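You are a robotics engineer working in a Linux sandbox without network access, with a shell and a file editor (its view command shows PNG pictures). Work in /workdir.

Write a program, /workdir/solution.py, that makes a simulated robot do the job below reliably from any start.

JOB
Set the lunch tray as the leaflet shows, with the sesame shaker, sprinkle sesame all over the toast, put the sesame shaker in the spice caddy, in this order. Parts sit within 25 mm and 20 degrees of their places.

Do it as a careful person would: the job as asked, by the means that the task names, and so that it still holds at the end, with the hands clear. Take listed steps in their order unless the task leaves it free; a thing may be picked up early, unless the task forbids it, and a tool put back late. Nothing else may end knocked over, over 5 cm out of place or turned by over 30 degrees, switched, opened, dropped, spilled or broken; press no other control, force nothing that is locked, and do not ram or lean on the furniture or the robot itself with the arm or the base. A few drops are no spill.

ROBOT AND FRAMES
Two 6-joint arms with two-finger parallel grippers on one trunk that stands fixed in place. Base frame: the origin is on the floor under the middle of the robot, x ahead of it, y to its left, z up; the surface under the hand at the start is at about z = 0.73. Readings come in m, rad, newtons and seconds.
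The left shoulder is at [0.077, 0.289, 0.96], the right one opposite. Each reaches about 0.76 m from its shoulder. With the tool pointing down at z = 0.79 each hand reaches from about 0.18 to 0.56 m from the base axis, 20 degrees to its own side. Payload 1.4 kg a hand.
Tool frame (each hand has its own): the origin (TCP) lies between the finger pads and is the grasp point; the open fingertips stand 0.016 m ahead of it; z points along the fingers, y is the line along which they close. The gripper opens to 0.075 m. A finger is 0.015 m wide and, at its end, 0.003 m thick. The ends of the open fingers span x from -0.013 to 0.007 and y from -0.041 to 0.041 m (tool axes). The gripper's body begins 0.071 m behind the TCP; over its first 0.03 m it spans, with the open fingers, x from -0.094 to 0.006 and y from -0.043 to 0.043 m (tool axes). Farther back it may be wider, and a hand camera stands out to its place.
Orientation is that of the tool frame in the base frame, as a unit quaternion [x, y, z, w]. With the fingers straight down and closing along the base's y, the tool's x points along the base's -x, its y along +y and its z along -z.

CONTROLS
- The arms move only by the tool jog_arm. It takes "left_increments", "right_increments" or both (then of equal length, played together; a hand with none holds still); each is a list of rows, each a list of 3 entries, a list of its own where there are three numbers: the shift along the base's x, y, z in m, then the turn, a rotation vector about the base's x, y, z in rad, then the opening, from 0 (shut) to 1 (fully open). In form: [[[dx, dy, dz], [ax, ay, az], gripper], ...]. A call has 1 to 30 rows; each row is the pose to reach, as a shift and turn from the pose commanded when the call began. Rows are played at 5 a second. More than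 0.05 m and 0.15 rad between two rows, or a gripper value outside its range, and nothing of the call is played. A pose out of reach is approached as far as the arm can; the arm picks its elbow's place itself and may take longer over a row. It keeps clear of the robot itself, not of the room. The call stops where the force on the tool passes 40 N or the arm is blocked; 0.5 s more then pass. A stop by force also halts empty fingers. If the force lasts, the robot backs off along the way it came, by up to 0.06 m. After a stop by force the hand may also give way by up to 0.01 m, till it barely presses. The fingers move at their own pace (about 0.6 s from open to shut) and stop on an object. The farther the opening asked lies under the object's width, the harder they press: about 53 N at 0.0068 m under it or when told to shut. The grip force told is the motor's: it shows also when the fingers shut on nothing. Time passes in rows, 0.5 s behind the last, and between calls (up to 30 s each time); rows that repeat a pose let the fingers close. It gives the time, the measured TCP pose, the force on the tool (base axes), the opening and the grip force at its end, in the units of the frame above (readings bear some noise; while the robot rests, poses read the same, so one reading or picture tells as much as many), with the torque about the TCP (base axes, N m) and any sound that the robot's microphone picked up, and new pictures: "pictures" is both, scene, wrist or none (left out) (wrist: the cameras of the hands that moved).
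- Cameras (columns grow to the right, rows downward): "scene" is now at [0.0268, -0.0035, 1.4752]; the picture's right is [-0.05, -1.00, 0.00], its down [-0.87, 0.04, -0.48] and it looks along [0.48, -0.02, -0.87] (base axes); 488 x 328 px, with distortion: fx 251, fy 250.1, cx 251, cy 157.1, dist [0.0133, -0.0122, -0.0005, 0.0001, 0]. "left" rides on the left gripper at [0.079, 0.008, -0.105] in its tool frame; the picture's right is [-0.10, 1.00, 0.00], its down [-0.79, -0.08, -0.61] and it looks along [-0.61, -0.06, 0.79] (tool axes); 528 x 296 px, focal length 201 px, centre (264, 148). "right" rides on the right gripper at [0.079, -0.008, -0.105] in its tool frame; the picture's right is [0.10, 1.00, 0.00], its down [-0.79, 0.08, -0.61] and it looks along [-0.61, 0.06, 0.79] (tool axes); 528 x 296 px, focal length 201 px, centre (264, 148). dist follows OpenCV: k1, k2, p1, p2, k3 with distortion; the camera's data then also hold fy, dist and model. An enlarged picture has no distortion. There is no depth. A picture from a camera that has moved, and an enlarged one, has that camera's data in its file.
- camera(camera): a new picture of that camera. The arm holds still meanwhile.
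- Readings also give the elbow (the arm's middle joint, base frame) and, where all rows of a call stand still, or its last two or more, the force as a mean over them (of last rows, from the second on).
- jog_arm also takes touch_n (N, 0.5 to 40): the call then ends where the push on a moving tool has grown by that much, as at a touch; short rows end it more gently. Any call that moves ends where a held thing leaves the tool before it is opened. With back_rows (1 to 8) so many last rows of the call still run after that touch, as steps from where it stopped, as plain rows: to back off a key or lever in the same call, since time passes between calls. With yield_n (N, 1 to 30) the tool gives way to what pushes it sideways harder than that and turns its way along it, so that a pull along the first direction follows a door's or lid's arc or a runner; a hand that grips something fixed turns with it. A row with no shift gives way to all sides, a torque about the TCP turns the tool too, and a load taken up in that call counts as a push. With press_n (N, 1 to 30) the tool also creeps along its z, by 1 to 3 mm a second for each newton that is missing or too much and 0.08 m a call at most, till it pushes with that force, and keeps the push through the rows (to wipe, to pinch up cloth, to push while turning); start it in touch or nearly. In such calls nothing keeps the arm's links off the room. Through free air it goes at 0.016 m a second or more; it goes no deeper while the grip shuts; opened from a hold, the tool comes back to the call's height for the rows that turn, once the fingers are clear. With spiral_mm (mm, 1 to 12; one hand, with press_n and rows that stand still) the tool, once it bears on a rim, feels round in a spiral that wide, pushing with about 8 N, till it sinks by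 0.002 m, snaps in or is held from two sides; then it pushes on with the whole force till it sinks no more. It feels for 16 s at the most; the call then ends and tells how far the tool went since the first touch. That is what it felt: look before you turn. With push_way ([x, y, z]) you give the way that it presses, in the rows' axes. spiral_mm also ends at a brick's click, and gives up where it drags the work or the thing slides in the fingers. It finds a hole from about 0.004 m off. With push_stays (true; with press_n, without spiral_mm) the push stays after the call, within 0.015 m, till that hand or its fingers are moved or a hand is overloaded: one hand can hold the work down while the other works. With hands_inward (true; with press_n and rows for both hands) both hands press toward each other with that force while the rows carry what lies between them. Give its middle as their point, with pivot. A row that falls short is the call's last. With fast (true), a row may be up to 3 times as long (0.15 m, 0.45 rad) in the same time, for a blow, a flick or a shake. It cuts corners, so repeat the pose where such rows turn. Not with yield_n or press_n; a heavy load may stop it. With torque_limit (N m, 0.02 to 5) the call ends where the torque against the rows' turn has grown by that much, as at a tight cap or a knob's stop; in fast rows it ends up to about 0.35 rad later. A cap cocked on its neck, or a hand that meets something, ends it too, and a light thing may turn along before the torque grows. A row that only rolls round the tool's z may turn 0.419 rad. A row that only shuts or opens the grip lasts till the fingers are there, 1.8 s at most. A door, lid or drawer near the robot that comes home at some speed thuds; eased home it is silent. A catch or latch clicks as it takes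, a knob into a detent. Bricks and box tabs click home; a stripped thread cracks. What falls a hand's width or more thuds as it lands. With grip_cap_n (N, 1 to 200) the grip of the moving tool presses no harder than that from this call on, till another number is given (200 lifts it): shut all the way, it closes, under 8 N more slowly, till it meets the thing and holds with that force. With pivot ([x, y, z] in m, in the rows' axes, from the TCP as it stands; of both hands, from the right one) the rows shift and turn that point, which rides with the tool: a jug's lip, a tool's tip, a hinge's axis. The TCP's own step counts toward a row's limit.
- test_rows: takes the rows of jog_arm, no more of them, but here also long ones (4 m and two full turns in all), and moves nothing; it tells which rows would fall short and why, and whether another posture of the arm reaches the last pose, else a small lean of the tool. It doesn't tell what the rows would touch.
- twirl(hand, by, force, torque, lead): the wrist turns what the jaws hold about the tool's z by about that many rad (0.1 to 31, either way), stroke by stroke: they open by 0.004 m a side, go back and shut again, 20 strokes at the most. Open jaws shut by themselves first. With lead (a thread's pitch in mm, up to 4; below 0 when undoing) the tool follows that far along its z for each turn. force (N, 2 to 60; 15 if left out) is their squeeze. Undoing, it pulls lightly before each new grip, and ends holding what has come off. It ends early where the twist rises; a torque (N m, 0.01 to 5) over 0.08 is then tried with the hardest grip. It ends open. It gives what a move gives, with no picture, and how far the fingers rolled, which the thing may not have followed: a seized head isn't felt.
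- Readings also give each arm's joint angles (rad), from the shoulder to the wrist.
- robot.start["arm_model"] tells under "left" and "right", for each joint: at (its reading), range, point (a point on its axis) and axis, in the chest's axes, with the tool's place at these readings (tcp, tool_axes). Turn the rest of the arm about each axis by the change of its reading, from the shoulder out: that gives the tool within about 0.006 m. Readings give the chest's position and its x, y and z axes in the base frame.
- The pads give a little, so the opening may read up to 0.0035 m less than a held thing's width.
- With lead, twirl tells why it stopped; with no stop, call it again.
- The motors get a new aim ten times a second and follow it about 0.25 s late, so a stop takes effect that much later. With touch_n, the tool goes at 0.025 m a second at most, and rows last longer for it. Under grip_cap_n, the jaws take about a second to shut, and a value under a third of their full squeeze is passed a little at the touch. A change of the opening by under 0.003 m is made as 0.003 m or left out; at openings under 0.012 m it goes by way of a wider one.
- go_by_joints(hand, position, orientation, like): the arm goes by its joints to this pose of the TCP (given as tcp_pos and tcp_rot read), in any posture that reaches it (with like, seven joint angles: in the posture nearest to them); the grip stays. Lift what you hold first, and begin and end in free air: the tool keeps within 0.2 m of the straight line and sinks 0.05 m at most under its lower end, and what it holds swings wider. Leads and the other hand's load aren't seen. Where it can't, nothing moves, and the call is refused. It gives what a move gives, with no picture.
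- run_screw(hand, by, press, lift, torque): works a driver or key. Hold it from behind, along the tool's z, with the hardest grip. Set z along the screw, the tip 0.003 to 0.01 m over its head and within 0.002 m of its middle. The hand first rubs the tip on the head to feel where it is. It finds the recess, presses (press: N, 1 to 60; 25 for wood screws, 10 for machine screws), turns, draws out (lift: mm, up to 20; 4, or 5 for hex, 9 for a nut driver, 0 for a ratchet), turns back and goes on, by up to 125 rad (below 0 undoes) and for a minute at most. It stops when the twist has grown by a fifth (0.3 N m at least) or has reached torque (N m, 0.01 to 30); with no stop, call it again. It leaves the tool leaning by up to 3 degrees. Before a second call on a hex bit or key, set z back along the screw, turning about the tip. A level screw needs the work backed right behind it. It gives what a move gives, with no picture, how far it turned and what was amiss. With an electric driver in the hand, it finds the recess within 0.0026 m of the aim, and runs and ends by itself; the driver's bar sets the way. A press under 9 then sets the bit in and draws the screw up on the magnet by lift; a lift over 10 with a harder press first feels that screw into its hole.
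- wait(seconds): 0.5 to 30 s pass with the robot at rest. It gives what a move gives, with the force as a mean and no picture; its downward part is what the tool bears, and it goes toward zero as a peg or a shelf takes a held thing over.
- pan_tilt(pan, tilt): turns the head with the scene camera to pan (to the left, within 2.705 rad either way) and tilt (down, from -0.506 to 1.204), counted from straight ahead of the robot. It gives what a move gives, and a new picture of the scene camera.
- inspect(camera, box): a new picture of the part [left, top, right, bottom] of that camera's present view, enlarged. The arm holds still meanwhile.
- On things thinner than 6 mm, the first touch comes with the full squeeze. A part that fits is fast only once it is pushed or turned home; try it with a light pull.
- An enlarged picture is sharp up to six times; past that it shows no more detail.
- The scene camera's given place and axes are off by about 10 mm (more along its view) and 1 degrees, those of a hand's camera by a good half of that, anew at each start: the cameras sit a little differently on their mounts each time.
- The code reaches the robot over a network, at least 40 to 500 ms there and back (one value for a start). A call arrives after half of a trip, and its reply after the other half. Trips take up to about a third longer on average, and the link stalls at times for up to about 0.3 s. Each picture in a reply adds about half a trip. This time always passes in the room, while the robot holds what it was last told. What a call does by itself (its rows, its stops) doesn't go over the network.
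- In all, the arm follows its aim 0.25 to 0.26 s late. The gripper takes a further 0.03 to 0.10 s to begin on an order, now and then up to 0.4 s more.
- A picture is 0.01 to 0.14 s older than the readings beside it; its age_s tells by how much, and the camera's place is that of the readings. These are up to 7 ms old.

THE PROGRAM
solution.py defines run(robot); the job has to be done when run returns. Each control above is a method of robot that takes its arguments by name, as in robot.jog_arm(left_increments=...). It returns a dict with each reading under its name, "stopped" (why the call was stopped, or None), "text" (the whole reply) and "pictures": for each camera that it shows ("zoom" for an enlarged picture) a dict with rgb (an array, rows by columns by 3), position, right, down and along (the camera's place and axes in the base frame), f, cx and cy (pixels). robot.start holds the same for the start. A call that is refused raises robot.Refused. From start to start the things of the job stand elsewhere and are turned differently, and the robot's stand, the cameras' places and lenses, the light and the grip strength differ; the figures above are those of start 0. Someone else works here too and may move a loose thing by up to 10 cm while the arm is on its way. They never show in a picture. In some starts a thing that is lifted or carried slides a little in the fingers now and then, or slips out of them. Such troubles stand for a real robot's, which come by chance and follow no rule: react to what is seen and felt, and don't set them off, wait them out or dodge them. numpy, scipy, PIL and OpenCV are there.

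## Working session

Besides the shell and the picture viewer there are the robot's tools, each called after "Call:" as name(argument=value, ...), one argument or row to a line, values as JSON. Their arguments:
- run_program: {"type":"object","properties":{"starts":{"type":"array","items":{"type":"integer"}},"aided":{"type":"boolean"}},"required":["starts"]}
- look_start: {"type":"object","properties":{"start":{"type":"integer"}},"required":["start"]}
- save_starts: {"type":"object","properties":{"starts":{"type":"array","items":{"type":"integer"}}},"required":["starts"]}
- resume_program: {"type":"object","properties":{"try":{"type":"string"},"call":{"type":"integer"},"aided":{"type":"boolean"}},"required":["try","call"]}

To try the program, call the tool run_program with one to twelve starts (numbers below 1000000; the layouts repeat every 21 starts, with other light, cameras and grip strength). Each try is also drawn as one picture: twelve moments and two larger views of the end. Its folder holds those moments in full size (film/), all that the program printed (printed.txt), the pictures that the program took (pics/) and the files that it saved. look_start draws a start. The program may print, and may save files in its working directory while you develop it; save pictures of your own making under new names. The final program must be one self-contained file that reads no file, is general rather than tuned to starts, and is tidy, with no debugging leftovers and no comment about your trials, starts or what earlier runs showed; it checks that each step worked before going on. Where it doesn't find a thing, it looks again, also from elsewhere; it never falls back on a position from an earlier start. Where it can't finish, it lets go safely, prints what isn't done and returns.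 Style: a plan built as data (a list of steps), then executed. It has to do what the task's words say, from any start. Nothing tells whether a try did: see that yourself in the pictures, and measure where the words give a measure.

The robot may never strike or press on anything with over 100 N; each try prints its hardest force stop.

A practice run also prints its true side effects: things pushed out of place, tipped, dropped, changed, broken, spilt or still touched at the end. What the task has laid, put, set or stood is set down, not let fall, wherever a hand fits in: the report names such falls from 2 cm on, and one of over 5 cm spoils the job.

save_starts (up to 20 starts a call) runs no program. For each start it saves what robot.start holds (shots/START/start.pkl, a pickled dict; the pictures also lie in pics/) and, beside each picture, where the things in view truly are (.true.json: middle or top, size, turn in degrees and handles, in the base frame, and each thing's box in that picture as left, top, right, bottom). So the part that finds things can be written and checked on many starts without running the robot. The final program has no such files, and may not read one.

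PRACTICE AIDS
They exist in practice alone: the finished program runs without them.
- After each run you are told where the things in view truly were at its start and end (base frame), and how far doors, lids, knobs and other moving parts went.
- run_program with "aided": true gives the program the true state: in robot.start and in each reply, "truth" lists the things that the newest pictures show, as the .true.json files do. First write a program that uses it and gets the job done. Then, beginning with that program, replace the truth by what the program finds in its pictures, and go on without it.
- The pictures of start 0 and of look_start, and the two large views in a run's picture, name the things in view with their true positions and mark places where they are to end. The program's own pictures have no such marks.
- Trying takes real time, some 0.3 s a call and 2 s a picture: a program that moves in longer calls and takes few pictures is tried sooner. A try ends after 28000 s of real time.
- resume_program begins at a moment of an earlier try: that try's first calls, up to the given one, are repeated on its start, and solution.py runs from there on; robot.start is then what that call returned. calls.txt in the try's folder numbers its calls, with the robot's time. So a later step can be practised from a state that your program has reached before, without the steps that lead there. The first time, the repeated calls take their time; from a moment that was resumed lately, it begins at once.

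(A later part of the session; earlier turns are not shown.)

```bash
cd /workdir; cat src/f_plan.py
```

```text
# ---------------------------------------------------------------- keeping clear

SAFE_HEIGHT = TABLE + 0.15
PAD_X = -0.001


def finger_points(width):
    levels = [0.016, 0.006, -0.004, -0.017, -0.03, -0.043, -0.056, -0.075]
    x0, x1, thick = (np.interp(np.negative(levels), -FINGER[:, 0], column) for column in FINGER.T[1:])
    return np.array([[x, side * (width / 2 + t), z] for z, a, b, t in zip(levels, x0, x1, thick)
                     for x in np.linspace(a, b, int((b - a) / 0.018) + 2) for side in (-1, 1)])


def hand_balls(arm, q):
    """Centres and radii of balls round the gripper's body, its camera, the wrist and the forearm."""
    tools, joints, axes = arm.links(q)
    body = grid([-0.078, -0.055, -0.031, -0.008], [-0.028, 0.0, 0.028], [-0.088])
    stalk = [[0.025, 0, -0.112], [0.05, 0, -0.112], [0.087, 0.008 * SIDE[arm.hand], -0.115], [-0.044, 0, -0.125]]
    motor = SIDE[arm.hand] * axes[:, 4]
    links = np.stack([joints[:, 4], joints[:, 4] + 0.04 * motor, joints[:, 4] + 0.07 * motor, joints[:, 3],
                      0.7 * joints[:, 3] + 0.3 * joints[:, 2]], 1)
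    radii = np.r_[[0.023] * len(body), 0.018, 0.018, 0.027, 0.042, 0.046, 0.044, 0.042, 0.056, 0.05]
    return np.concatenate([apply(tools, np.vstack([body, stalk])), links], 1), radii


def thing_points(name):
    """Points round the foot and the top of a thing, in its own frame."""
    if name in HULLS:
        return HULLS[name]
    rings = [oblong(s.half_x, s.half_y, s.corner, z, s.x) for s in SOLIDS[name] for z in (0.0, s.top)]
    return np.unique(np.vstack(rings).round(4), axis=0)


def offsets(points, poses, near):
    """For each solid: which of the points are near it, how far they are beside it, and how far above it."""
    for name, pose in poses.items():
        local = (points - pose[:3, 3]).astype(np.float32) @ pose[:3, :3].astype(np.float32)
        for s in SOLIDS[name]:
            x, y, above = abs(local[:, 0] - s.x) - s.half_x, abs(local[:, 1] - s.y) - s.half_y, local[:, 2] - s.top
            which = np.flatnonzero((x < near) & (y < near) & (above < near))
            x, y = x[which] + s.corner, y[which] + s.corner
            beside = np.hypot(np.maximum(x, 0), np.maximum(y, 0)) + np.minimum(np.maximum(x, y), 0) - s.corner
            yield which, abs(beside + s.wall / 2) - s.wall / 2 if s.wall else beside, above[which]


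def clearance(points, poses, radii=0.0, most=0.03):
    """The least distance between each set of balls (sets x balls x 3) and the table or any thing."""
    flat = points.reshape(-1, 3)
    distance = flat[:, 2] - TABLE
    for which, beside, above in offsets(flat, poses, most + np.max(radii)):
        distance[which] = np.minimum(distance[which], np.maximum(beside, above))
    return np.minimum((distance.reshape(points.shape[:-1]) - radii).min(-1), most)


def rise_needed(points, poses, radii=0.0, margin=0.012, slide=0.0):
    """How far each set of balls has to rise to pass over everything with a margin, and over things after a slide."""
    flat, room = points.reshape(-1, 3), np.broadcast_to(radii, points.shape[:-1]).ravel() + margin
    rise, height = TABLE + room - flat[:, 2], np.maximum(room, slide)
    for which, beside, above in offsets(flat, poses, room.max() + 0.05):
        rise[which] = np.maximum(rise[which], np.where(beside < room[which], height[which] - above, -1.0))
    return rise.reshape(points.shape[:-1]).max(-1)


def thing_rise(name, things, poses, margin=0.012, slide=0.0):
    """How far each pose of a thing has to rise to be clear. It may stand right at the robot, so that gets no margin."""
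    poses = dict(poses, robot=shifted(poses["robot"], [-margin - 0.008, 0.0, 0.0]))
    return rise_needed(apply(things, thing_points(name)), poses, margin=margin, slide=slide)


def hand_clearance(arm, q, width, poses, touching=None):
    """The hand's clearance at these joint angles; only its fingers may come to the thing that it is touching."""
    others = {name: pose for name, pose in poses.items() if name != touching}
    points = finger_points(width)
    fingers = apply(arm.tool_at(q), points) + np.outer(0.006 * ramp(points[:, 2], -0.03, 0.0), UP)
    centres, radii = hand_balls(arm, q)
    return np.minimum(clearance(fingers, others), clearance(centres, poses, radii))


def lift_needed(arm, name, grip, things, poses, margin=0.012, guess=0.04, slide=0.0):
    """How far each pose of a held thing has to rise, at a guess by that much, till it and the hand are clear."""
    centres, radii = hand_balls(arm, arm.joints(shifted(things, guess * UP) @ grip)[0])
    return np.max([thing_rise(name, things, poses, margin, slide),
                   rise_needed(apply(things @ grip, finger_points(HOLDS[name].width)), poses, margin=margin),
                   rise_needed(centres - guess * UP, poses, radii, margin - 0.002)], 0)


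# ---------------------------------------------------------------- routes

def way_back(tools):
    """The shift that draws each hand back and raises it by 1."""
    way = UP - 2 * tools[..., :3, 2] * (tools[..., 2:3, 2] < -0.3)
    return way / way[..., 2:]


def raised(arm, q, height=SAFE_HEIGHT, inward=0.0):
    """Joint angles with the hand drawn back till all of it is over that height, as far as the joints allow."""
    tool = arm.tool_at(q)
    centres, radii = hand_balls(arm, q[None])
    rise = max(height - min(tool[2, 3] - 0.02, (centres[0, :, 2] - radii).min()), 0.0)
    out = unit((tool[:3, 3] - shoulder(arm.hand)) * [1, 1, 0])
    q = arm.joints(shifted(tool, rise * way_back(tool) - inward * out))[0]
    return np.clip(q, JOINT_LOW + [0.1, 0.1, 0.5, 0.1, 0.1, 0.1], JOINT_HIGH - 0.1)


def route(arm, goal, poses, width):
    """Stops that take the empty hand up, across and down to the goal's joint angles without touching anything.

    A hand that starts too near to something only has to get no nearer.
    """
    best = (np.inf, None)
    for extra, pull_first, pull_last in product((0.0, 0.05), (0.0, 0.08, 0.2), (0.0, 0.08, 0.2)):
        first = [raised(arm, arm.q, SAFE_HEIGHT + extra * (k > 0), pull_first * (k > 0)) for k in range(2)]
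        last = [raised(arm, goal, SAFE_HEIGHT + extra * (k < 1), pull_last * (k < 1)) for k in range(2)]
        stops = [arm.q, *first, *last, goal]
        room = hand_clearance(arm, joint_line(*stops[1:-1]), width, poses)
        cost = abs(np.diff(stops, axis=0)).max(1).sum() - 200 * room.min() - 50 * room.mean()
        if np.all(room > np.minimum(np.maximum.accumulate(room) - 0.002, 0.004)) and cost < best[0]:
            best = (cost, stops)
        if room.min() >= 0.03:
            break
    if best[1] is None:
        raise Trouble("no clear way for the hand")
    return best[1]


def vantage(arm, point, views, poses):
    """Joint angles from which the hand's camera looks down on a point, from a side that other views lack."""
    headings, tilts, rolls = grid(np.arange(12) * np.pi / 6, [0.0, 0.25, 0.5, 0.75], np.arange(8) * np.pi / 4).T
    tools = frame(point, about(2, headings) @ about(1, tilts) @ about(2, rolls) @ DOWN) @ frame([-0.008, 0.0, -0.13])
    q, room = arm.joints(tools)
    sights = unit((tools @ arm.mount)[:, :3, 3] - point)
    likeness = np.max([sights @ unit(view.pose[:3, 3] - point) for view in views], 0) + 2 * ramp(sights[:, 2], 0.85, 0.0)
    costs = np.where((room > 2 * SPARE) & (hand_clearance(arm, q, OPENING, poses) >= 0.025), likeness, np.inf)
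    if np.isinf(costs.min()):
        raise Trouble("no place to look from")
    return q[np.argmin(costs)]


def carry_route(arm, name, grip, start, goal, poses):
    """Joint angles that carry an upright thing from over start to over goal as low as the things between allow.

    Returns the cost, the joint angles and the heights over start and goal; None where there is no such way.
    """
    t = np.linspace(0, 1, 41)
    chord = goal[:3, 3] - start[:3, 3]
    side = np.cross(UP, chord) / (np.linalg.norm(chord[:2]) + 1e-6)
    spin = wrap(yaw_of(goal) - yaw_of(start))
    ways = [(0.0, 0.0)] + [(size * sign, size * sign * skew) for size in (0.05, 0.1, 0.17) for sign in (-1, 1)
                           for skew in (0.0, -0.6, 0.6)]
    best = None
    for angle, (bow, skew) in product((spin, spin - 2 * np.pi * np.sign(spin)), ways):
        bulge = bow * np.sin(np.pi * t) + skew * np.sin(2 * np.pi * t)
        things = frame(start[:3, 3] + np.outer(t, chord) + np.outer(bulge, side), about(2, yaw_of(start) + t * angle))
        things[:, 2, 3] = TABLE
        if arm.joints(shifted(things, 0.04 * UP) @ grip)[1].min() < -0.1:
            continue
        rise = lift_needed(arm, name, grip, things, poses, slide=HOLDS[name].slide)
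        rise[[0, -1]] = np.maximum(rise[[0, -1]], np.array([start[2, 3], goal[2, 3]]) - TABLE + 0.012)
        length = np.linalg.norm(np.diff(things[:, :3, 3], axis=0), axis=1).sum() + 0.1 * abs(angle)
        rise = np.max(rise - 0.5 * np.maximum(abs(t[:, None] - t) * length - 0.02, 0), 1)
        q, room = arm.joints(shifted(things, np.outer(rise, UP)) @ grip)
        cost = 0.25 * length + 3 * rise.max() + 3 * rise.mean() + max(0.15 - room.min(), 0)
        if room.min() > SPARE / 2 and abs(np.diff(q, axis=0)).max() < 0.4 and (best is None or cost < best[0]):
            best = (cost, q, TABLE + rise[[0, -1]])
    return best


def swing_lift(arm, name, grip, things, poses, slide, *options):
    """How far the poses of a thing that is being tipped have to rise, even if it slides that far toward its foot."""
    return np.maximum(lift_needed(arm, name, grip, things, poses, *options),
                      thing_rise(name, things @ frame(-slide * UP), poses, 0.004))


def swing_route(arm, name, grip, start, goal, poses, slide):
    """Joint angles that tip a held thing from one posture to another, clear of all else; None if there are none."""
    things = arm.tool_at(np.linspace(start, goal, 25)) @ inverse(grip)
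    rise = np.maximum(swing_lift(arm, name, grip, things, poses, slide, 0.016, 0.0), 0)
    rise = np.max(rise - 0.008 * np.maximum(abs(np.arange(25)[:, None] - np.arange(25)) - 1, 0), 1)
    q, room = arm.joints(shifted(things, np.outer(rise, UP)) @ grip)
    tilts = tilt_of(things)
    return joint_line(start, *q, goal) if room.min() > 0 and tilts.max() < tilts[[0, -1]].max() + 0.05 else None


# ---------------------------------------------------------------- grips

ASKEW = 0.2  # a held thing that is tilted by more has to be righted before it is carried
TILTS = np.radians([0, 12, -12, 24, -24, 33, -33, 41, -41, 47, -47, 52, -52, 56, -56])


def grips_for(name):
    """Tool poses in the thing's frame, and what each costs for not being square to it."""
    hold, grips, costs = HOLDS[name], [], []
    for point, lean, tilt, flip in product(hold.points, hold.leans, TILTS, (0.0, np.pi)):
        square = about(0, lean - hold.flare)
        rotation = square @ about(1, tilt) @ about(2, flip) @ DOWN
        lowest = max(((square.T @ rotation) @ [x, 0, FINGER[0, 0]])[2] for x in FINGER[0, 1:3])
        centre = ((square.T @ rotation) @ [PAD_X, 0, FINGER[0, 0]])[2]
        reach = hold.depth + (centre - lowest) * (hold.depth < 0.005)
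        tip = point + reach * (square @ -UP if hold.flare or hold.depth < 0.005 else rotation[:, 2])
        grips.append(frame(tip - rotation @ [PAD_X, 0, FINGER[0, 0]], rotation))
        costs.append(0.5 * tilt ** 2 + 2 * abs(lean) + 10 * np.linalg.norm(np.subtract(point, hold.points[0])))
    return np.array(grips), np.array(costs)


def spins_of(name):
    return frame(rotation=about(2, np.arange(HOLDS[name].spins) * 2 * np.pi / HOLDS[name].spins))


def standoff(name, thing, tools):
    """The tool poses drawn back from a grip till the fingertips are clear over the thing."""
    rise = thing[2, 3] + SOLIDS[name][0].top + 0.035 - tools[..., 2, 3]
    way = np.cross(tools[..., :3, 1], np.cross(UP, tools[..., :3, 1])) if HOLDS[name].width < 0.015 else way_back(tools)
    return shifted(tools, way * (rise / way[..., 2])[..., None])


def release_width(name):
    return min(max(HOLDS[name].width + 0.009, 0.013), HOLDS[name].opening)


def release_pose(name, thing, grips):
    """The tool poses that hold a thing at its place, or as little over it as keeps the fingertips off the floor."""
    lowest = apply(grips, finger_points(release_width(name)))[..., 2].min(-1)
    return shifted(thing @ grips, np.maximum(-lowest, 0)[..., None] * UP)


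def grip_costs(arm, name, thing, tools, width, poses, spare=SPARE):
    """What it costs to come down to each tool pose at a thing, by the room to joint limits and to other things."""
    shape, tools = tools.shape[:-2], tools.reshape(-1, 4, 4)
    (q, room), (q_over, room_over) = arm.joints(tools), arm.joints(standoff(name, thing, tools))
    room = np.minimum(room, room_over)
    costs, able = np.full(len(tools), np.inf), np.flatnonzero(room > spare)
    if len(able):
        poses = dict(poses, **{name: thing})
        free = np.minimum(*[hand_clearance(arm, joints[able], width, poses, name) for joints in (q, q_over)])
        costs[able] = np.where(free > 0.1 * spare - 0.003, 3 * ramp(free, 0.014, 0.0) ** 2 + 2 * ramp(room[able], 0.3, 0.0) ** 2, np.inf)
    return costs.reshape(shape)


def cocked(name, rotation):
    """The turn of a thing about its grip point that shutting fingers give it when they come askew by that much."""
    point = frame(HOLDS[name].points[0])
    return point @ frame(rotation=turn(rotation)) @ inverse(point)


def righted(arm, name, grip, pose, poses, source=None, slide=0.0):
    """An upright pose near that of a held thing, clear of all else, with the way there; None if there is none.

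    Where an upright pose is given as a source, the thing can be carried from that one to it.
    """
    start, level = arm.joints(pose @ grip)[0], upright(pose)
    level[2, 3] = TABLE
    shifts = grid(*[np.linspace(-0.16, 0.16, 9)] * 2, [0.0])
    things = (shifted(level, shifts)[:, None] @ frame(rotation=about(2, np.linspace(-2.8, 2.8, 15)))).reshape(-1, 4, 4)
    things = shifted(things, np.outer(swing_lift(arm, name, grip, things, poses, slide), UP))
    q, room = arm.joints(things @ grip)
    costs = abs(q - start).max(1) + 10 * things[:, 2, 3] + np.where(room > 2 * SPARE, ramp(room, 0.3, 0.0), np.inf)
    if source is not None:
        costs += 0.3 * abs(q - arm.joints(source @ grip)[0]).sum(1)
    for k in ever_sparser(costs):
        way = swing_route(arm, name, grip, start, q[k], poses, slide)
        if way is not None and (source is None or carry_route(arm, name, grip, source, things[k], poses)):
            return things[k], way
    return None


def ever_sparser(costs, count=16):
    """The flat indices of the lowest finite cost and of ever more widely spaced higher ones."""
    ranks = np.arange(count) ** 2
    return np.argsort(costs, None)[ranks[ranks < np.isfinite(costs).sum()]]


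class Choice(NamedTuple):
    """How to take a thing: the tool's pose in its frame, and how the thing turns as the fingers shut."""
    cost: float
    arm: Arm
    grip: np.ndarray
    cock: np.ndarray


def choose_grip(arms, name, start, goal, poses, further=None):
    """The cheapest way to both take the thing at start and set it at goal; None if there is none.

    further(arm, grip) is what a grip costs for the work between the two. A goal of None only asks for lifting it.
    """
    grips, costs = grips_for(name)
    spins, options = spins_of(name), []
    standing = {other: pose for other, pose in poses.items() if other != name}
    others = without(poses, name)
    yaws, end = np.arange(len(spins)) * 2 * np.pi / len(spins), start if goal is None else goal
    turning = 0.15 * abs(wrap(yaw_of(end) - yaw_of(start) + yaws - yaws[:, None]))
    for arm, askew in product(arms, HOLDS[name].askew):
        cock = spins @ cocked(name, askew) @ inverse(spins)
        take = grip_costs(arm, name, start, start @ (cock @ spins)[:, None] @ grips, HOLDS[name].opening, standing)
        leave = 0.0 if goal is None else grip_costs(
            arm, name, goal, release_pose(name, goal, spins[:, None] @ grips), release_width(name), others)
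        total = take[:, None] + leave + turning[..., None] + costs + 20 * np.linalg.norm(askew)
        for g in np.flatnonzero(np.isfinite(total).any((0, 1))) if further else []:
            total[..., g] += further(arm, grips[g])
        for i, j, g in zip(*np.unravel_index(ever_sparser(total), total.shape)):
            options.append((Choice(total[i, j, g], arm, spins[i] @ grips[g], cock[i]), end @ spins[j] @ inverse(spins[i])))
    for choice, end in sorted(options, key=lambda option: option[0].cost):
        lifted = (start @ choice.cock,)
        if tilt_of(start @ choice.cock) > ASKEW:
            lifted = righted(choice.arm, name, choice.grip, start @ choice.cock, others)
        if lifted and goal is None:
            return choice
        way = lifted and carry_route(choice.arm, name, choice.grip, upright(lifted[0]), end, others)
        if way:
            return choice._replace(cost=choice.cost + way[0])
    return None


def free_spots(name, poses, top):
    """Points of the table and the tray where a thing can stand well clear of all else."""
    spots = grid(np.arange(0.24, 0.62, 0.02), np.arange(-0.56, 0.50, 0.02), [TABLE])
    spots[:, 2] = [floor_under(spot, poses) for spot in spots]
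    radius = np.linalg.norm(thing_points(name)[:, :2], axis=1).max() + 0.016
    foot = lathe(*[(r, 0.003) for r in np.linspace(0, radius, 8)])[::3]
    inland = on_table(top, spots[:, None] + circle(radius + 0.002, 0.0, 12)).all(1)
    return spots[inland & (clearance(spots[:, None] + foot, without(poses, name)) > 0.002)]


def floor_under(point, poses):
    """The height of what a thing with its middle at that point stands on."""
    for name in ("caddy", "tray"):
        floor = SOLIDS[name][0]
        if name in poses and np.all(abs(apply(inverse(poses[name]), point)[:2]) < floor[:2]):
            return TABLE + floor.top
    return TABLE


def spread_out(spots, count, spacing=0.05):
    """The first spots of a list that keep some distance from each other."""
    chosen = []
    for spot in spots:
        if len(chosen) < count and all(np.linalg.norm(spot - other) > spacing for other in chosen):
            chosen.append(spot)
    return chosen


def choose_relay(arms, name, goal, poses, top, further=None):
    """A free pose that one grip can bring the thing to, and another from there to its goal; None if there is none."""
    start, options = poses[name], []
    spots, near = free_spots(name, poses, top), (start if goal is None else goal)[:2, 3]
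    spots = spots[np.argsort(np.linalg.norm(spots[:, :2] - (near + [0.36, -0.1]) / 2, axis=1))]
    turns = np.arange(8) * np.pi / 4 if goal is None else [0.0, 0.5, -0.5] if SHAPES[name].period else [0.0]
    for spot, turned in product(spread_out(spots, 40), turns):
        pose = frame(spot, about(2, yaw_of(start) + turned))
        second = choose_grip(arms, name, pose, goal, dict(without(poses, name), **{name: pose}), further)
        first = second and choose_grip(arms, name, start, pose, poses)
        if first:
            options.append((first.cost + second.cost, pose))
        if len(options) == 5:
            break
    return min(options, key=itemgetter(0))[1] if options else None


def in_the_way(arms, name, goal, poses):
    """What can be lifted and leaves no room to take the named thing, or to set it at its goal; None if nothing does."""
    start = poses[name]
    goal = goal if choose_grip(arms, name, start, None, poses) else None
    near = (start if goal is None else goal)[:2, 3]
    others = set(without(poses, name)) & {"bowl", "salad", "milk", "mandarin", "jelly", "spoon"}
    for other in sorted(others, key=lambda other: np.linalg.norm(poses[other][:2, 3] - near))[:3]:
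        frees = choose_grip(arms, name, start, goal, without(poses, other))
        if frees and choose_grip(arms, other, poses[other], None, poses):
            return other
    return None


def sight_cost(arm, grip):
    """What a grip on the straw costs for the view that the hand's camera has of its tip."""
    camera = grip @ arm.mount
    tip = inverse(camera)[:3, 3]
    slant = np.linalg.norm(camera[:2, 3]) / camera[2, 3]
    return slant ** 2 if 0 < slant < 2.2 and -0.68 < tip[1] / tip[2] < -0.2 else np.inf


# ---------------------------------------------------------------- tipping the shaker

DRY_TIP, LEAST_TIP, USUAL_TIP, MOST_TIP = np.radians([106, 121, 132, 138])
MOUTH = np.array([0.0, 0.0, 0.086])
SHAKE = frame([0.0, 0.0, -0.045])
LEAD = np.array([0.015, 0.0, 0.0])
INWARD = 0.8  # seeds bounce, so the aim lies nearer to the toast's middle than the spot does
TOAST_SPOTS = np.array([(0.035 * x, 0.032 * y, 0.02) for x, y in (
    (0, 0), (-1, -1), (1, -1), (1, 1), (-1, 1), (-1, 0), (0, -1), (1, 0), (0, 1))])


def tipped(toast, spots, tips, heading, spin):
    """The shaker's poses that strew seeds on each of the toast's spots, tipped by each of the tips.

    It tips toward heading and is turned by spin about its own axis; for columns of these there are rows of poses.
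    """
    rotations = about(2, heading) @ about(1, tips) @ about(2, spin)
    mouths = apply(toast, spots * [INWARD, INWARD, 1]) - about(2, heading) @ LEAD
    return frame(mouths - rotations @ MOUTH, rotations)


def cleared(arm, grip, shakers, poses):
    """The shaker's poses raised till it and the hand are clear of everything, at both ends of a shake."""
    flat, others = shakers.reshape(-1, 4, 4), without(poses, "shaker")
    rise = np.maximum(*[lift_needed(arm, "shaker", grip, flat @ stroke, others, margin, 0.07)
                        for stroke, margin in ((frame(), 0.018), (SHAKE, 0.012))])
    return shifted(flat, np.outer(rise, UP)).reshape(shakers.shape)


def choose_pour(arm, grip, poses, tip=USUAL_TIP):
    """The cheapest way to tip the shaker that far over the toast: its cost, and its heading and spin."""
    ways = np.array(list(product(np.arange(36) * np.pi / 18, repeat=2)))
    spots = np.tile(TOAST_SPOTS[1:5], (2, 1))
    shakers = tipped(poses["toast"], spots, np.repeat([tip, DRY_TIP], 4), ways[:, :1], ways[:, 1:])
    q, room = arm.joints(shifted(shakers, 0.07 * UP) @ grip)
    able = (room.min(1) > 0) & (np.ptp(q, axis=1).max(1) < 1.3)
    if not able.any():
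        return np.inf, None
    shakers = cleared(arm, grip, shakers[able], poses)
    room = arm.joints(np.hstack([shakers, shakers[:, :4] @ SHAKE]) @ grip)[1].min(1)
    fall = apply(shakers[:, :4], [MOUTH])[..., 0, 2] - apply(poses["toast"], spots[:4])[:, 2]
    costs = np.where((room > SPARE) & (fall.max(1) < 0.13), 40 * fall.mean(1) + 2 * ramp(room, 0.3, 0.0) ** 2, np.inf)
    return costs.min(), ways[able][np.argmin(costs)]


def farthest_pour(arm, poses, wish):
    """The way to tip the held shaker as nearly as far as wished, and how far that is."""
    for tip in np.arange(min(wish, MOST_TIP), LEAST_TIP - 0.05, -np.radians(1)):
        cost, way = choose_pour(arm, arm.grip, poses, tip)
        if np.isfinite(cost):
            return way, tip
    return None, 0.0
```

```bash
cd /workdir; cat src/g_world.py src/e_motion.py
```

```text
# ---------------------------------------------------------------- knowing where things are

HEAD = (-0.08, 1.0)
SEARCH_ORDER = ("tray", "leaflet", "plate", "toast", "bowl", "milk", "jelly", "mandarin", "salad", "spoon", "straw",
                "shaker", "caddy")
IN_HAND = (12, 8, 5, 3, 2, 2)  # how far the edges of a held thing are sought, in pixels
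STANDS = {"spoon": ("rest", 0.012), "straw": ("holder", 0.005)}
LOOKOUTS = ((0.40, 0.35), (0.40, 0.05), (0.52, 0.30))
ROBOT_POINTS = grid(np.linspace(-0.1, 0.16, 6), np.linspace(-0.44, 0.44, 30), [0.03, 0.128])


class World:
    """The poses of the things, kept up to date from the scene camera and the hands' cameras."""

    def __init__(self, robot):
        self.robot = robot
        self.arms = [Arm(robot, hand) for hand in SIDE]
        self.poses = {"robot": frame([0, 0, TABLE])}
        self.missing, self.taken, self.doubted = set(SEARCH_ORDER), set(), {}
        self.eye = self.gains = self.boxes = self.lens = self.plain = None
        self.top, self.doses, self.sprinkled = 0.0, 0, False

    def held(self):
        return [arm.held for arm in self.arms if arm.held]

    def shaped(self):
        """The things whose outlines can be fitted."""
        unfit = ["leaflet", "toast"] + [name for name in riders("milk", self.poses) if name not in self.held()]
        return {name: pose for name, pose in self.poses.items() if name in SHAPES and name not in unfit}

    def forget(self, name):
        self.missing |= {name, *riders(name, self.poses)} & set(SEARCH_ORDER)
        self.poses = without(self.poses, name)

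    def put(self, name, pose):
        """Records a thing's pose, and that of what rides on it or holds it."""
        for rider in riders(name, self.poses):
            self.poses[rider] = pose @ inverse(self.poses[name]) @ self.poses[rider]
        if name in STANDS and name not in self.taken:
            self.poses[STANDS[name][0]] = pose
        self.poses[name] = pose

    def scene_view(self):
        """The table in one sharp picture, with the robot blocked out."""
        if self.boxes is None:
            whole = self.lens = View(self.robot.pan_tilt(pan=HEAD[0], tilt=HEAD[1])["pictures"]["scene"])
            width, height = (whole.size * 0.35).astype(int)
            top = int(np.clip(whole.project([0.93, 0, TABLE])[1], 0, whole.size[1] - 2 * height))
            self.boxes = [[int(u), v, int(u + width), int(v + height)] for v in (top, int(top + height - 4))
                          for u in np.linspace(0, whole.size[0] - width, 3)]
        picture = stitch([self.robot.inspect(camera="scene", box=box)["pictures"]["zoom"] for box in self.boxes])
        if self.gains is None:
            self.gains = white_balance(picture)
        view = View(picture, self.gains, self.eye)
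        view.blocked = cv2.dilate((picture["rgb"].max(2) == 0).astype(np.float32), np.ones((5, 5)))
        view.block(apply(self.poses["robot"], ROBOT_POINTS), 10)
        cube = grid([-0.05, 0.05], [-0.05, 0.05], [-0.05, 0.05])
        for arm in self.arms:
            tool, joints, _ = arm.links(arm.q)
            stations = np.vstack([joints[1:5], tool[:3, 3]])
            for a, b in zip(stations, stations[1:]):
                view.block(np.vstack([a + cube, b + cube]))
        return view

    def find(self, view, name):
        """A thing's upright pose in a view, sought where it was and then on the whole table; None if it isn't there."""
        if name == "straw" and "straw" in self.taken and "milk" in self.poses and sticks_out(view, self.poses["milk"]):
            return shifted(self.poses["milk"], SEAT * UP)
        stand, lift = STANDS.get(name, (None, 0.0))
        regions = [self.square(name, 0.14), (TABLE_LOW, TABLE_HIGH)]
        if name == "toast":
            regions = [self.square("plate", 0.025)]
        elif name == "straw" and name in self.taken:
            regions = [self.square(stand, 0.02)]
        elif name in self.taken and name in self.lost():
            regions = []
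        yaws = np.arange(-2.2, -0.9, 0.025) if name == "leaflet" else None
        for low, high in filter(None, regions):
            score, pose = detect(view, name, low, high, TABLE + lift, yaws)
            if score > SHAPES[name].needs:
                if stand and name in self.taken and np.linalg.norm((pose - self.poses[stand])[:2, 3]) > 0.03:
                    lift = 0.0
                if name not in ("tray", "caddy", "leaflet"):
                    pose[2, 3] = floor_under(pose[:3, 3], self.poses) + lift
                if name == "tray":
                    facing = yaw_of(self.poses[name]) if name in self.poses else np.radians(-125)
                    pose[:3, :3] = about(2, facing + wrap(yaw_of(pose) - facing, np.pi))
                return pose
        return None

    def square(self, name, half):
        """Two corners of a square round a thing's last known place, if it has one."""
        return (self.poses[name][:2, 3] - half, self.poses[name][:2, 3] + half) if name in self.poses else None

    def scan(self, view, names, camera=None):
        """Finds the named things in a view, each where no other has been found, and fits them to their outlines."""
        blocked, covers, found = view.blocked, {}, []
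        for name in SEARCH_ORDER:
            view.blocked = np.max([blocked, *[cover for other, cover in covers.items()
                                              if name != "straw" and (name, other) != ("shaker", "leaflet")]], 0)
            pose = self.find(view, name) if name in names else None
            if pose is not None:
                self.put(name, pose)
                found.append(name)
            if (pose is not None or name not in names and name in self.poses) and name not in ("tray", "plate", "shaker"):
                body = "plate" if name == "toast" else name
                covers[name] = view.mask(apply(self.poses[body], SHAPES[body].points))
        view.blocked = blocked
        spreads = {name: looseness(0.008, 0, 0, 0.1 * bool(SHAPES[name].period)) for name in found if name in self.shaped()}
        if spreads:
            poses, _, _ = fit(view, self.shaped(), spreads, camera)
            for name in spreads:
                self.put(name, poses[name])
        gone = {name for name in names if name not in self.poses or self.in_sight(view, name)}
        self.missing = (self.missing | gone) - set(found)

    def in_sight(self, view, name):
        """Whether most of a thing would be in a view if it were still where it was."""
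        return sample(view.blocked, view.project(apply(self.poses[name], SHAPES[name].points)), 1.0).mean() < 0.25

    def survey(self):
        """Parks the empty hands and finds everything anew."""
        for arm in self.arms:
            if not arm.held:
                self.park(arm)
        view = self.scene_view()
        if self.eye is None:
            self.scan(view, SEARCH_ORDER, (view.given, looseness(0.001, 0.015, 0.02, 0.001)))
            self.eye = self.lens.pose = view.pose
        self.top = table_top(view, self.top)
        self.scan(view, [name for name in SEARCH_ORDER if name not in self.held()])
        for arm in self.arms:
            if not arm.calibrated:
                self.require("tray")
                self.calibrate(arm)
        for name in self.lost():
            self.locate(name, view)

    def lookouts(self):
        """Views of the table from elsewhere, by the cameras of the empty hands."""
        for (x, y), arm in product(LOOKOUTS, self.arms[::-1]):
            if arm.calibrated and not arm.held:
                self.go(arm, arm.joints(frame([x, y * SIDE[arm.hand], 0.96], about(1, -0.5) @ DOWN))[0])
                self.look(arm)
                view = self.hand_view(arm)
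                self.park(arm)
                yield view

    def require(self, name):
        """Makes sure that a thing has been found, with the hands' cameras if the scene camera doesn't show it."""
        for view in self.lookouts() if name in self.missing - set(self.lost()) else []:
            self.scan(view, [name])
            if name not in self.missing:
                break
        if name in self.missing or name not in self.poses:
            raise Trouble(f"the {name} isn't found")

    def lost(self):
        """The missing things that may have toppled."""
        return [name for name in FALLS if name in self.missing and not {name, fallen(name)} & set(self.held())]

    def locate(self, name, scene):
        """Finds a lost thing however it lies: roughly in one view, then well with two more from a hand's camera."""
        self.forget(name)
        self.forget(fallen(name))
        middle = FALLS[name].length / 2 * UP
        for view in concatenated([scene], self.lookouts()):
            score, pose = max([best_pose([view], name, point, self.poses, self.top)
                               for point in likely_points(view, name, self.poses, self.top)], key=itemgetter(0))
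            if score > 0.08:
                point = apply(pose, middle)
                score, pose = best_pose(self.close_views(point, [view]), name, point, self.poses, self.top)
                if score > 0.15:
                    break
        else:
            return
        if tilt_of(pose) < 0.25:
            foot = apply(pose, middle) - middle
            floor = floor_under(foot, self.poses)
            self.put(name, frame(np.r_[foot[:2], foot[2] if foot[2] > floor + 0.008 else floor], upright(pose)[:3, :3]))
            self.missing.discard(name)
        else:
            self.poses[fallen(name)] = pose @ inverse(FALLS[name].lying)

    def close_views(self, point, views):
        """The views of a point and two more, from other sides, by the nearer hand's camera."""
        arm = min(self.arms, key=lambda arm: bool(arm.held) + np.linalg.norm(point - shoulder(arm.hand)))
        for _ in range(2):
            self.go(arm, vantage(arm, point, views, self.poses))
            self.look(arm)
            views = [*views, self.hand_view(arm, arm.box_round(point, 240))]
        self.park(arm)
        return views

    def seed_counts(self):
        """How many seeds lie round each of the toast's spots."""
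        toast, cell = self.poses["toast"], 0.0006
        middle = self.lens.project(toast[:3, 3] + 0.02 * UP)
        box = np.r_[middle - [51, 34], middle + [51, 34]].astype(int).tolist()
        view = View(self.robot.inspect(camera="scene", box=box)["pictures"]["zoom"], self.gains, self.eye)
        corner = toast[:2, 3] - 0.1
        seeds = specks(view.plan_view(view.rgb, toast[2, 3] + 0.02, corner, (334, 334), cell)) * cell + corner
        counts = np.sum(np.linalg.norm(seeds[:, None] - apply(toast, TOAST_SPOTS)[:, :2], axis=2) < 0.016, 0)
        if self.plain is None:
            self.plain = counts
        return counts - self.plain

    def go(self, arm, joints):
        arm.follow(joint_line(*route(arm, joints, self.poses, arm.width)))

    def park(self, arm):
        side = SIDE[arm.hand]
        joints = joints_for(arm.hand, frame([0.10, 0.62 * side, 0.94], about(2, 1.45 * side) @ DOWN))[0]
        if abs(joints - arm.q).max() > 0.15:
            self.go(arm, joints)

    def hand_view(self, arm, box=None):
        view = arm.view(box)
        view.block(apply(self.poses["robot"], ROBOT_POINTS), 4)
        return view

    def look(self, arm, target=None):
        """Fits the hand's camera and the things that it sees to each other; tells how well each was seen."""
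        view = self.hand_view(arm)
        expected, spread, _ = arm.camera()
        if arm.held:
            self.put(arm.held, arm.tool @ inverse(arm.grip))
        poses = self.shaped()
        spreads = {name: looseness(0.005 if name in (target, "caddy") else 0.002, 0.0005, 0.003,
                                   0.03 * bool(SHAPES[name].period))
                   for name in poses if name != arm.held and name not in self.missing}
        spreads["tray"] = looseness(0.001, 0.0005, 0.002, 0.005)
        unsure = np.sqrt(np.trace(spread[3:, 3:]))
        if unsure > 0.02:
            align(view, {name: poses[name] for name in spreads}, min(2.5 * unsure, 0.16))
        poses, seen, information = fit(view, poses, spreads, (expected, spread))
        if target in seen and seen[target][1] > 10 and seen[target][0] < (0.15 if arm.held else 0.3):
            self.doubt(target)
        arm.learn(view.pose, information)
        for name in spreads:
            if seen[name][0] > 0.5:
                self.put(name, poses[name])
        if arm.held:
            seen[arm.held] = self.feel(arm, view)
        return seen

    def doubt(self, name):
        """Breaks a step off because a thing isn't seen, unless it has been found there again since the last time."""
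        place = self.poses[name][:3, 3]
        if np.linalg.norm(place - self.doubted.get(name, 0.0)) > 0.008:
            self.doubted[name] = place
            raise Trouble(f"the {name} isn't where it was")

    def feel(self, arm, view):
        """Fits the held thing's pose in the hand. A shaker whose collar isn't where it was is sought farther off."""
        name, pose = arm.held, arm.tool @ inverse(arm.grip)
        spread = looseness(0.003, 0.002, HOLDS[name].sag, 0.05 * bool(SHAPES[name].period or HOLDS[name].flare),
                           lever=arm.tool[:3, 3] - pose[:3, 3])
        poses, seen, _ = fit(view, {name: pose}, {name: spread}, reaches=IN_HAND)
        if name == "shaker" and seen[name][0] < 0.3:
            poses, seen, _ = fit(view, {name: slid(view, name, pose, arm.tool)}, {name: spread}, reaches=IN_HAND)
        if seen[name][0] > 0.4:
            arm.grip = inverse(poses[name]) @ arm.tool
        self.put(name, arm.tool @ inverse(arm.grip))
        return seen[name]

    def calibrate(self, arm):
        """Finds the place of a hand's camera from the fingertips, and the arm's errors from three views of the tray."""
        side, middle = SIDE[arm.hand], self.poses["tray"][:3, 3]
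        spot = np.array([np.clip(middle[0] - 0.08, 0.27, 0.38), middle[1] + 0.04 * side, 0.89])
        arm.opening, mount = OPENING, None
        for roll, tilt in ((0.0, 0.0), (-0.9, -0.25), (0.6, -0.3)):
            goal = arm.joints(frame(spot, about(2, side * roll) @ about(1, tilt) @ DOWN))[0]
            arm.follow(joint_line(*route(arm, goal, self.poses, OPENING)))
            if mount is None:
                reply = self.robot.inspect(camera=arm.hand, box=[158, 60, 370, 179])
                arm.gains = white_balance(reply["pictures"]["zoom"])
                mount = fit_mount(View(reply["pictures"]["zoom"], arm.gains), chain(arm.hand, arm.q)[0], arm.width)
                arm.mount = arm.mount if mount is None else mount
            self.look(arm)
        arm.calibrated = True
        self.poses["robot"] = arm.model(arm.q, arm.errors)[0] @ frame([0, 0, TABLE])
        self.park(arm)

# ---------------------------------------------------------------- one arm

BACKLASH = np.array([0.0007, 0.0035, 0.002, 0.012, 0.009, 0.010])
FLEX = np.array([0.0, 0.0, 0.0, 0.14, 0.21, 0.0])
# What may be wrong with the readings: the arm's stand, the tool, each joint's zero, each joint's passing play.
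ERROR_SPREAD = np.array([0.015, 0.015, 0.012, 0.012, 0.012, 0.02] + [0.002] * 3 + [0.007] * 3
                        + [0.002, 0.002, 0.004, 0.04, 0.025, 0.035] + [0.002, 0.002, 0.001, 0.004, 0.004, 0.006])
STAND, TOOL, ZERO, PLAY = (slice(k, k + 6) for k in range(0, 24, 6))
SPARE = 0.05


def joint_line(*stops):
    """Closely spaced joint angles from stop to stop."""
    parts = [np.linspace(a, b, int(abs(b - a).max() / 0.04) + 2) for a, b in zip(stops, stops[1:])]
    return np.vstack(parts)


class Arm:
    """Moves one arm in the frame of the scene camera, and learns from the hand's camera where it truly is."""

    def __init__(self, robot, hand):
        self.robot, self.hand = robot, hand
        self.errors, self.covariance = np.zeros(24), np.diag(ERROR_SPREAD ** 2)
        self.slack, self.opening = np.zeros(6), OPENING
        self.gains, self.calibrated = np.ones(3), False
        self.held = self.grip = None
        self.q = np.zeros(6)
        self.read(robot.start)
        self.lens = View(robot.start["pictures"][hand])
        self.mount = inverse(chain(hand, self.q)[0]) @ self.lens.given

    def read(self, reply):
        q = np.delete(reply[self.hand + "_joint angles"], 2)
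        keep = np.ones(24)
        keep[PLAY] = np.exp(-np.linalg.norm(q - self.q) / 1.0)
        self.errors = self.errors * keep
        self.covariance = self.covariance * np.outer(keep, keep) + np.diag((1 - keep ** 2) * ERROR_SPREAD ** 2)
        self.q, self.width, self.squeeze = q, reply[self.hand + "_width"], reply[self.hand + "_grip_force"]
        return reply

    def feels(self, name, least=0.0, give=0.007):
        """Whether the fingers press on something as wide as the named thing, or narrower by give."""
        width = HOLDS[name].width
        return self.squeeze >= least and max(width - give, 0.4 * width) < self.width < width + 0.006

    def model(self, q, errors):
        """The true stand, joint offsets and tool offset under these errors."""
        tool, points, axes = chain(self.hand, q)
        lever = (points[..., 4, :] + tool[..., :3, 3])[..., None, :] / 2 - points
        offsets = errors[ZERO] + errors[PLAY] + FLEX * np.sum(np.cross(lever, -UP) * axes, -1)
        base = frame(shoulder(self.hand))
        return nudged(base, errors[STAND]) @ inverse(base), offsets, nudged(frame(), errors[TOOL])

    def tool_at(self, q, errors=None):
        stand, offsets, tip = self.model(q, self.errors if errors is None else errors)
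        return stand @ chain(self.hand, q + offsets)[0] @ tip

    @property
    def tool(self):
        return self.tool_at(self.q)

    def joints(self, tools):
        """The joint readings that bring the tool to these true poses, and the room left to the limits."""
        stand, _, tip = self.model(self.q, self.errors)
        q, room = joints_for(self.hand, inverse(stand) @ tools @ inverse(tip))
        q = q - self.model(q, self.errors)[1]
        return q, np.minimum(room, np.minimum(q - JOINT_LOW, JOINT_HIGH - q).min(-1))

    def links(self, q):
        """The true tool poses, and the points and axes of the joints."""
        stand, offsets, tip = self.model(q, self.errors)
        tools, points, axes = chain(self.hand, q + offsets)
        return stand @ tools @ tip, apply(stand, points), axes

    def camera(self):
        """Where the hand's camera should be, that pose's covariance, and how it changes with the errors."""
        pose = self.tool @ self.mount
        slopes = np.array([gap(pose, self.tool_at(self.q, self.errors + 1e-4 * e) @ self.mount) / 1e-4
                           for e in np.eye(24)]).T
        return pose, slopes @ self.covariance @ slopes.T, slopes

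    def learn(self, found, information):
        """Takes in the camera's pose that a picture gave, fitted with camera() as its prior."""
        expected, spread, slopes = self.camera()
        gain = self.covariance @ slopes.T @ np.linalg.inv(spread)
        left = np.linalg.inv(np.linalg.inv(spread) + information)
        self.errors = self.errors + gain @ gap(expected, found)
        self.covariance = self.covariance - gain @ (spread - left) @ gain.T

    def play(self, joints, rests=2, **options):
        """One call through these joint angles, with the joints' backlash taken up."""
        start, last, rows = chain(self.hand, self.q + BACKLASH * self.slack)[0], self.q, []
        for q in joints:
            self.slack, last = np.clip(self.slack + (q - last) / 0.003, -1, 1), q
            step = gap(start, chain(self.hand, q + BACKLASH * self.slack)[0])
            rows.append([step[:3].tolist(), step[3:].tolist(), self.opening / OPENING])
        firm = self.held and self.feels(self.held)
        try:
            reply = self.read(self.robot.jog_arm(**{self.hand + "_increments": rows + rows[-1:] * rests}, **options))
        except self.robot.Refused as refusal:
            raise Trouble(f"a move was refused: {refusal}")
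        if self.held and ("left the tool" in reply["text"] or not self.feels(self.held, give=OPENING)):
            name, self.held = self.held, None
            raise Slip(name)
        if firm and not self.feels(self.held):
            self.grip = shifted(self.grip, HOLDS[self.held].slide * UP)
            raise Trouble(f"the {self.held} has slid till it hangs loosely")
        if "out of reach" in reply["text"] or reply["stopped"] and not options.keys() & {"grip_cap_n", "touch_n"}:
            raise Trouble(f"the {self.hand} arm was stopped: {reply['stopped'] or 'out of reach'}")
        return reply

    def follow(self, path, speed=0.04):
        """Along closely spaced joint angles, setting off and stopping gently; speed is in metres per row."""
        path = np.vstack([self.q, np.clip(path, JOINT_LOW + 0.02, JOINT_HIGH - 0.02)])
        tools = chain(self.hand, path)[0]
        steps = np.maximum(np.linalg.norm(np.diff(tools[:, :3, 3], axis=0), axis=1),
                           0.35 * np.linalg.norm(rotvec(tools[1:, :3, :3] @ inverse(tools[:-1])[:, :3, :3]), axis=1))
        along = np.r_[0, np.cumsum(steps + 1e-9)]
        calls = int(along[-1] / (17 * speed)) + 1
        share = np.linspace(0, 1, int(1.5 * along[-1] / calls / speed) + 3)[1:]
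        for k in range(calls):
            stations = (k + share ** 2 * (3 - 2 * share)) * along[-1] / calls
            self.play(np.transpose([np.interp(stations, along, q) for q in path.T]), rests=2 * (k == calls - 1))

    def reach(self, tool, speed=0.015, within=0.0015):
        """Straight to a true pose nearby, going after what is left of the way."""
        q, room = self.joints(tool)
        if room < 0:
            raise Trouble("a pose is out of reach")
        for _ in range(3):
            self.follow(joint_line(self.q, q), speed)
            if np.linalg.norm(gap(self.tool, tool) * [1, 1, 1, 0.08, 0.08, 0.04]) < within:
                break

    def creep(self, point, *shifts):
        """Takes a point that rides on the hand through small shifts. The wrist, which has much play, stays as it is."""
        _, points, axes = self.links(self.q)
        steps = np.array(shifts) @ np.linalg.inv(np.cross(axes[:3], point - points[:3]))
        self.follow(self.q + np.pad(steps, ((0, 0), (0, 3))), 0.004)

    def fingers(self, opening, force=200):
        self.opening = float(np.clip(opening, 0, OPENING))
        self.play([self.q], rests=1 if opening else 7, grip_cap_n=force)

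    def box_round(self, point, width):
        """The part of the hand's picture, that many pixels wide, that shows a point."""
        self.lens.pose = self.tool @ self.mount
        half = self.lens.size * width / self.lens.size[0] / 2
        middle = np.clip(self.lens.project(point), half, self.lens.size - half)
        return np.r_[middle - half, middle + half].astype(int).tolist()

    def view(self, box=None):
        """What the hand's camera sees, all of it or enlarged, with the hand itself blocked out."""
        reply = self.robot.inspect(camera=self.hand, box=box) if box else self.robot.camera(camera=self.hand)
        view = View(reply["pictures"]["zoom" if box else self.hand], self.gains, self.mount)
        margin = int(view.f / 70) + 1
        for side, k in product((-1, 1), range(len(FINGER) - 1)):
            view.block(finger_corners(self.width, side)[4 * k:4 * k + 8], margin)
        view.block(BODY_CORNERS, margin)
        view.pose = self.tool @ self.mount
        return view
```

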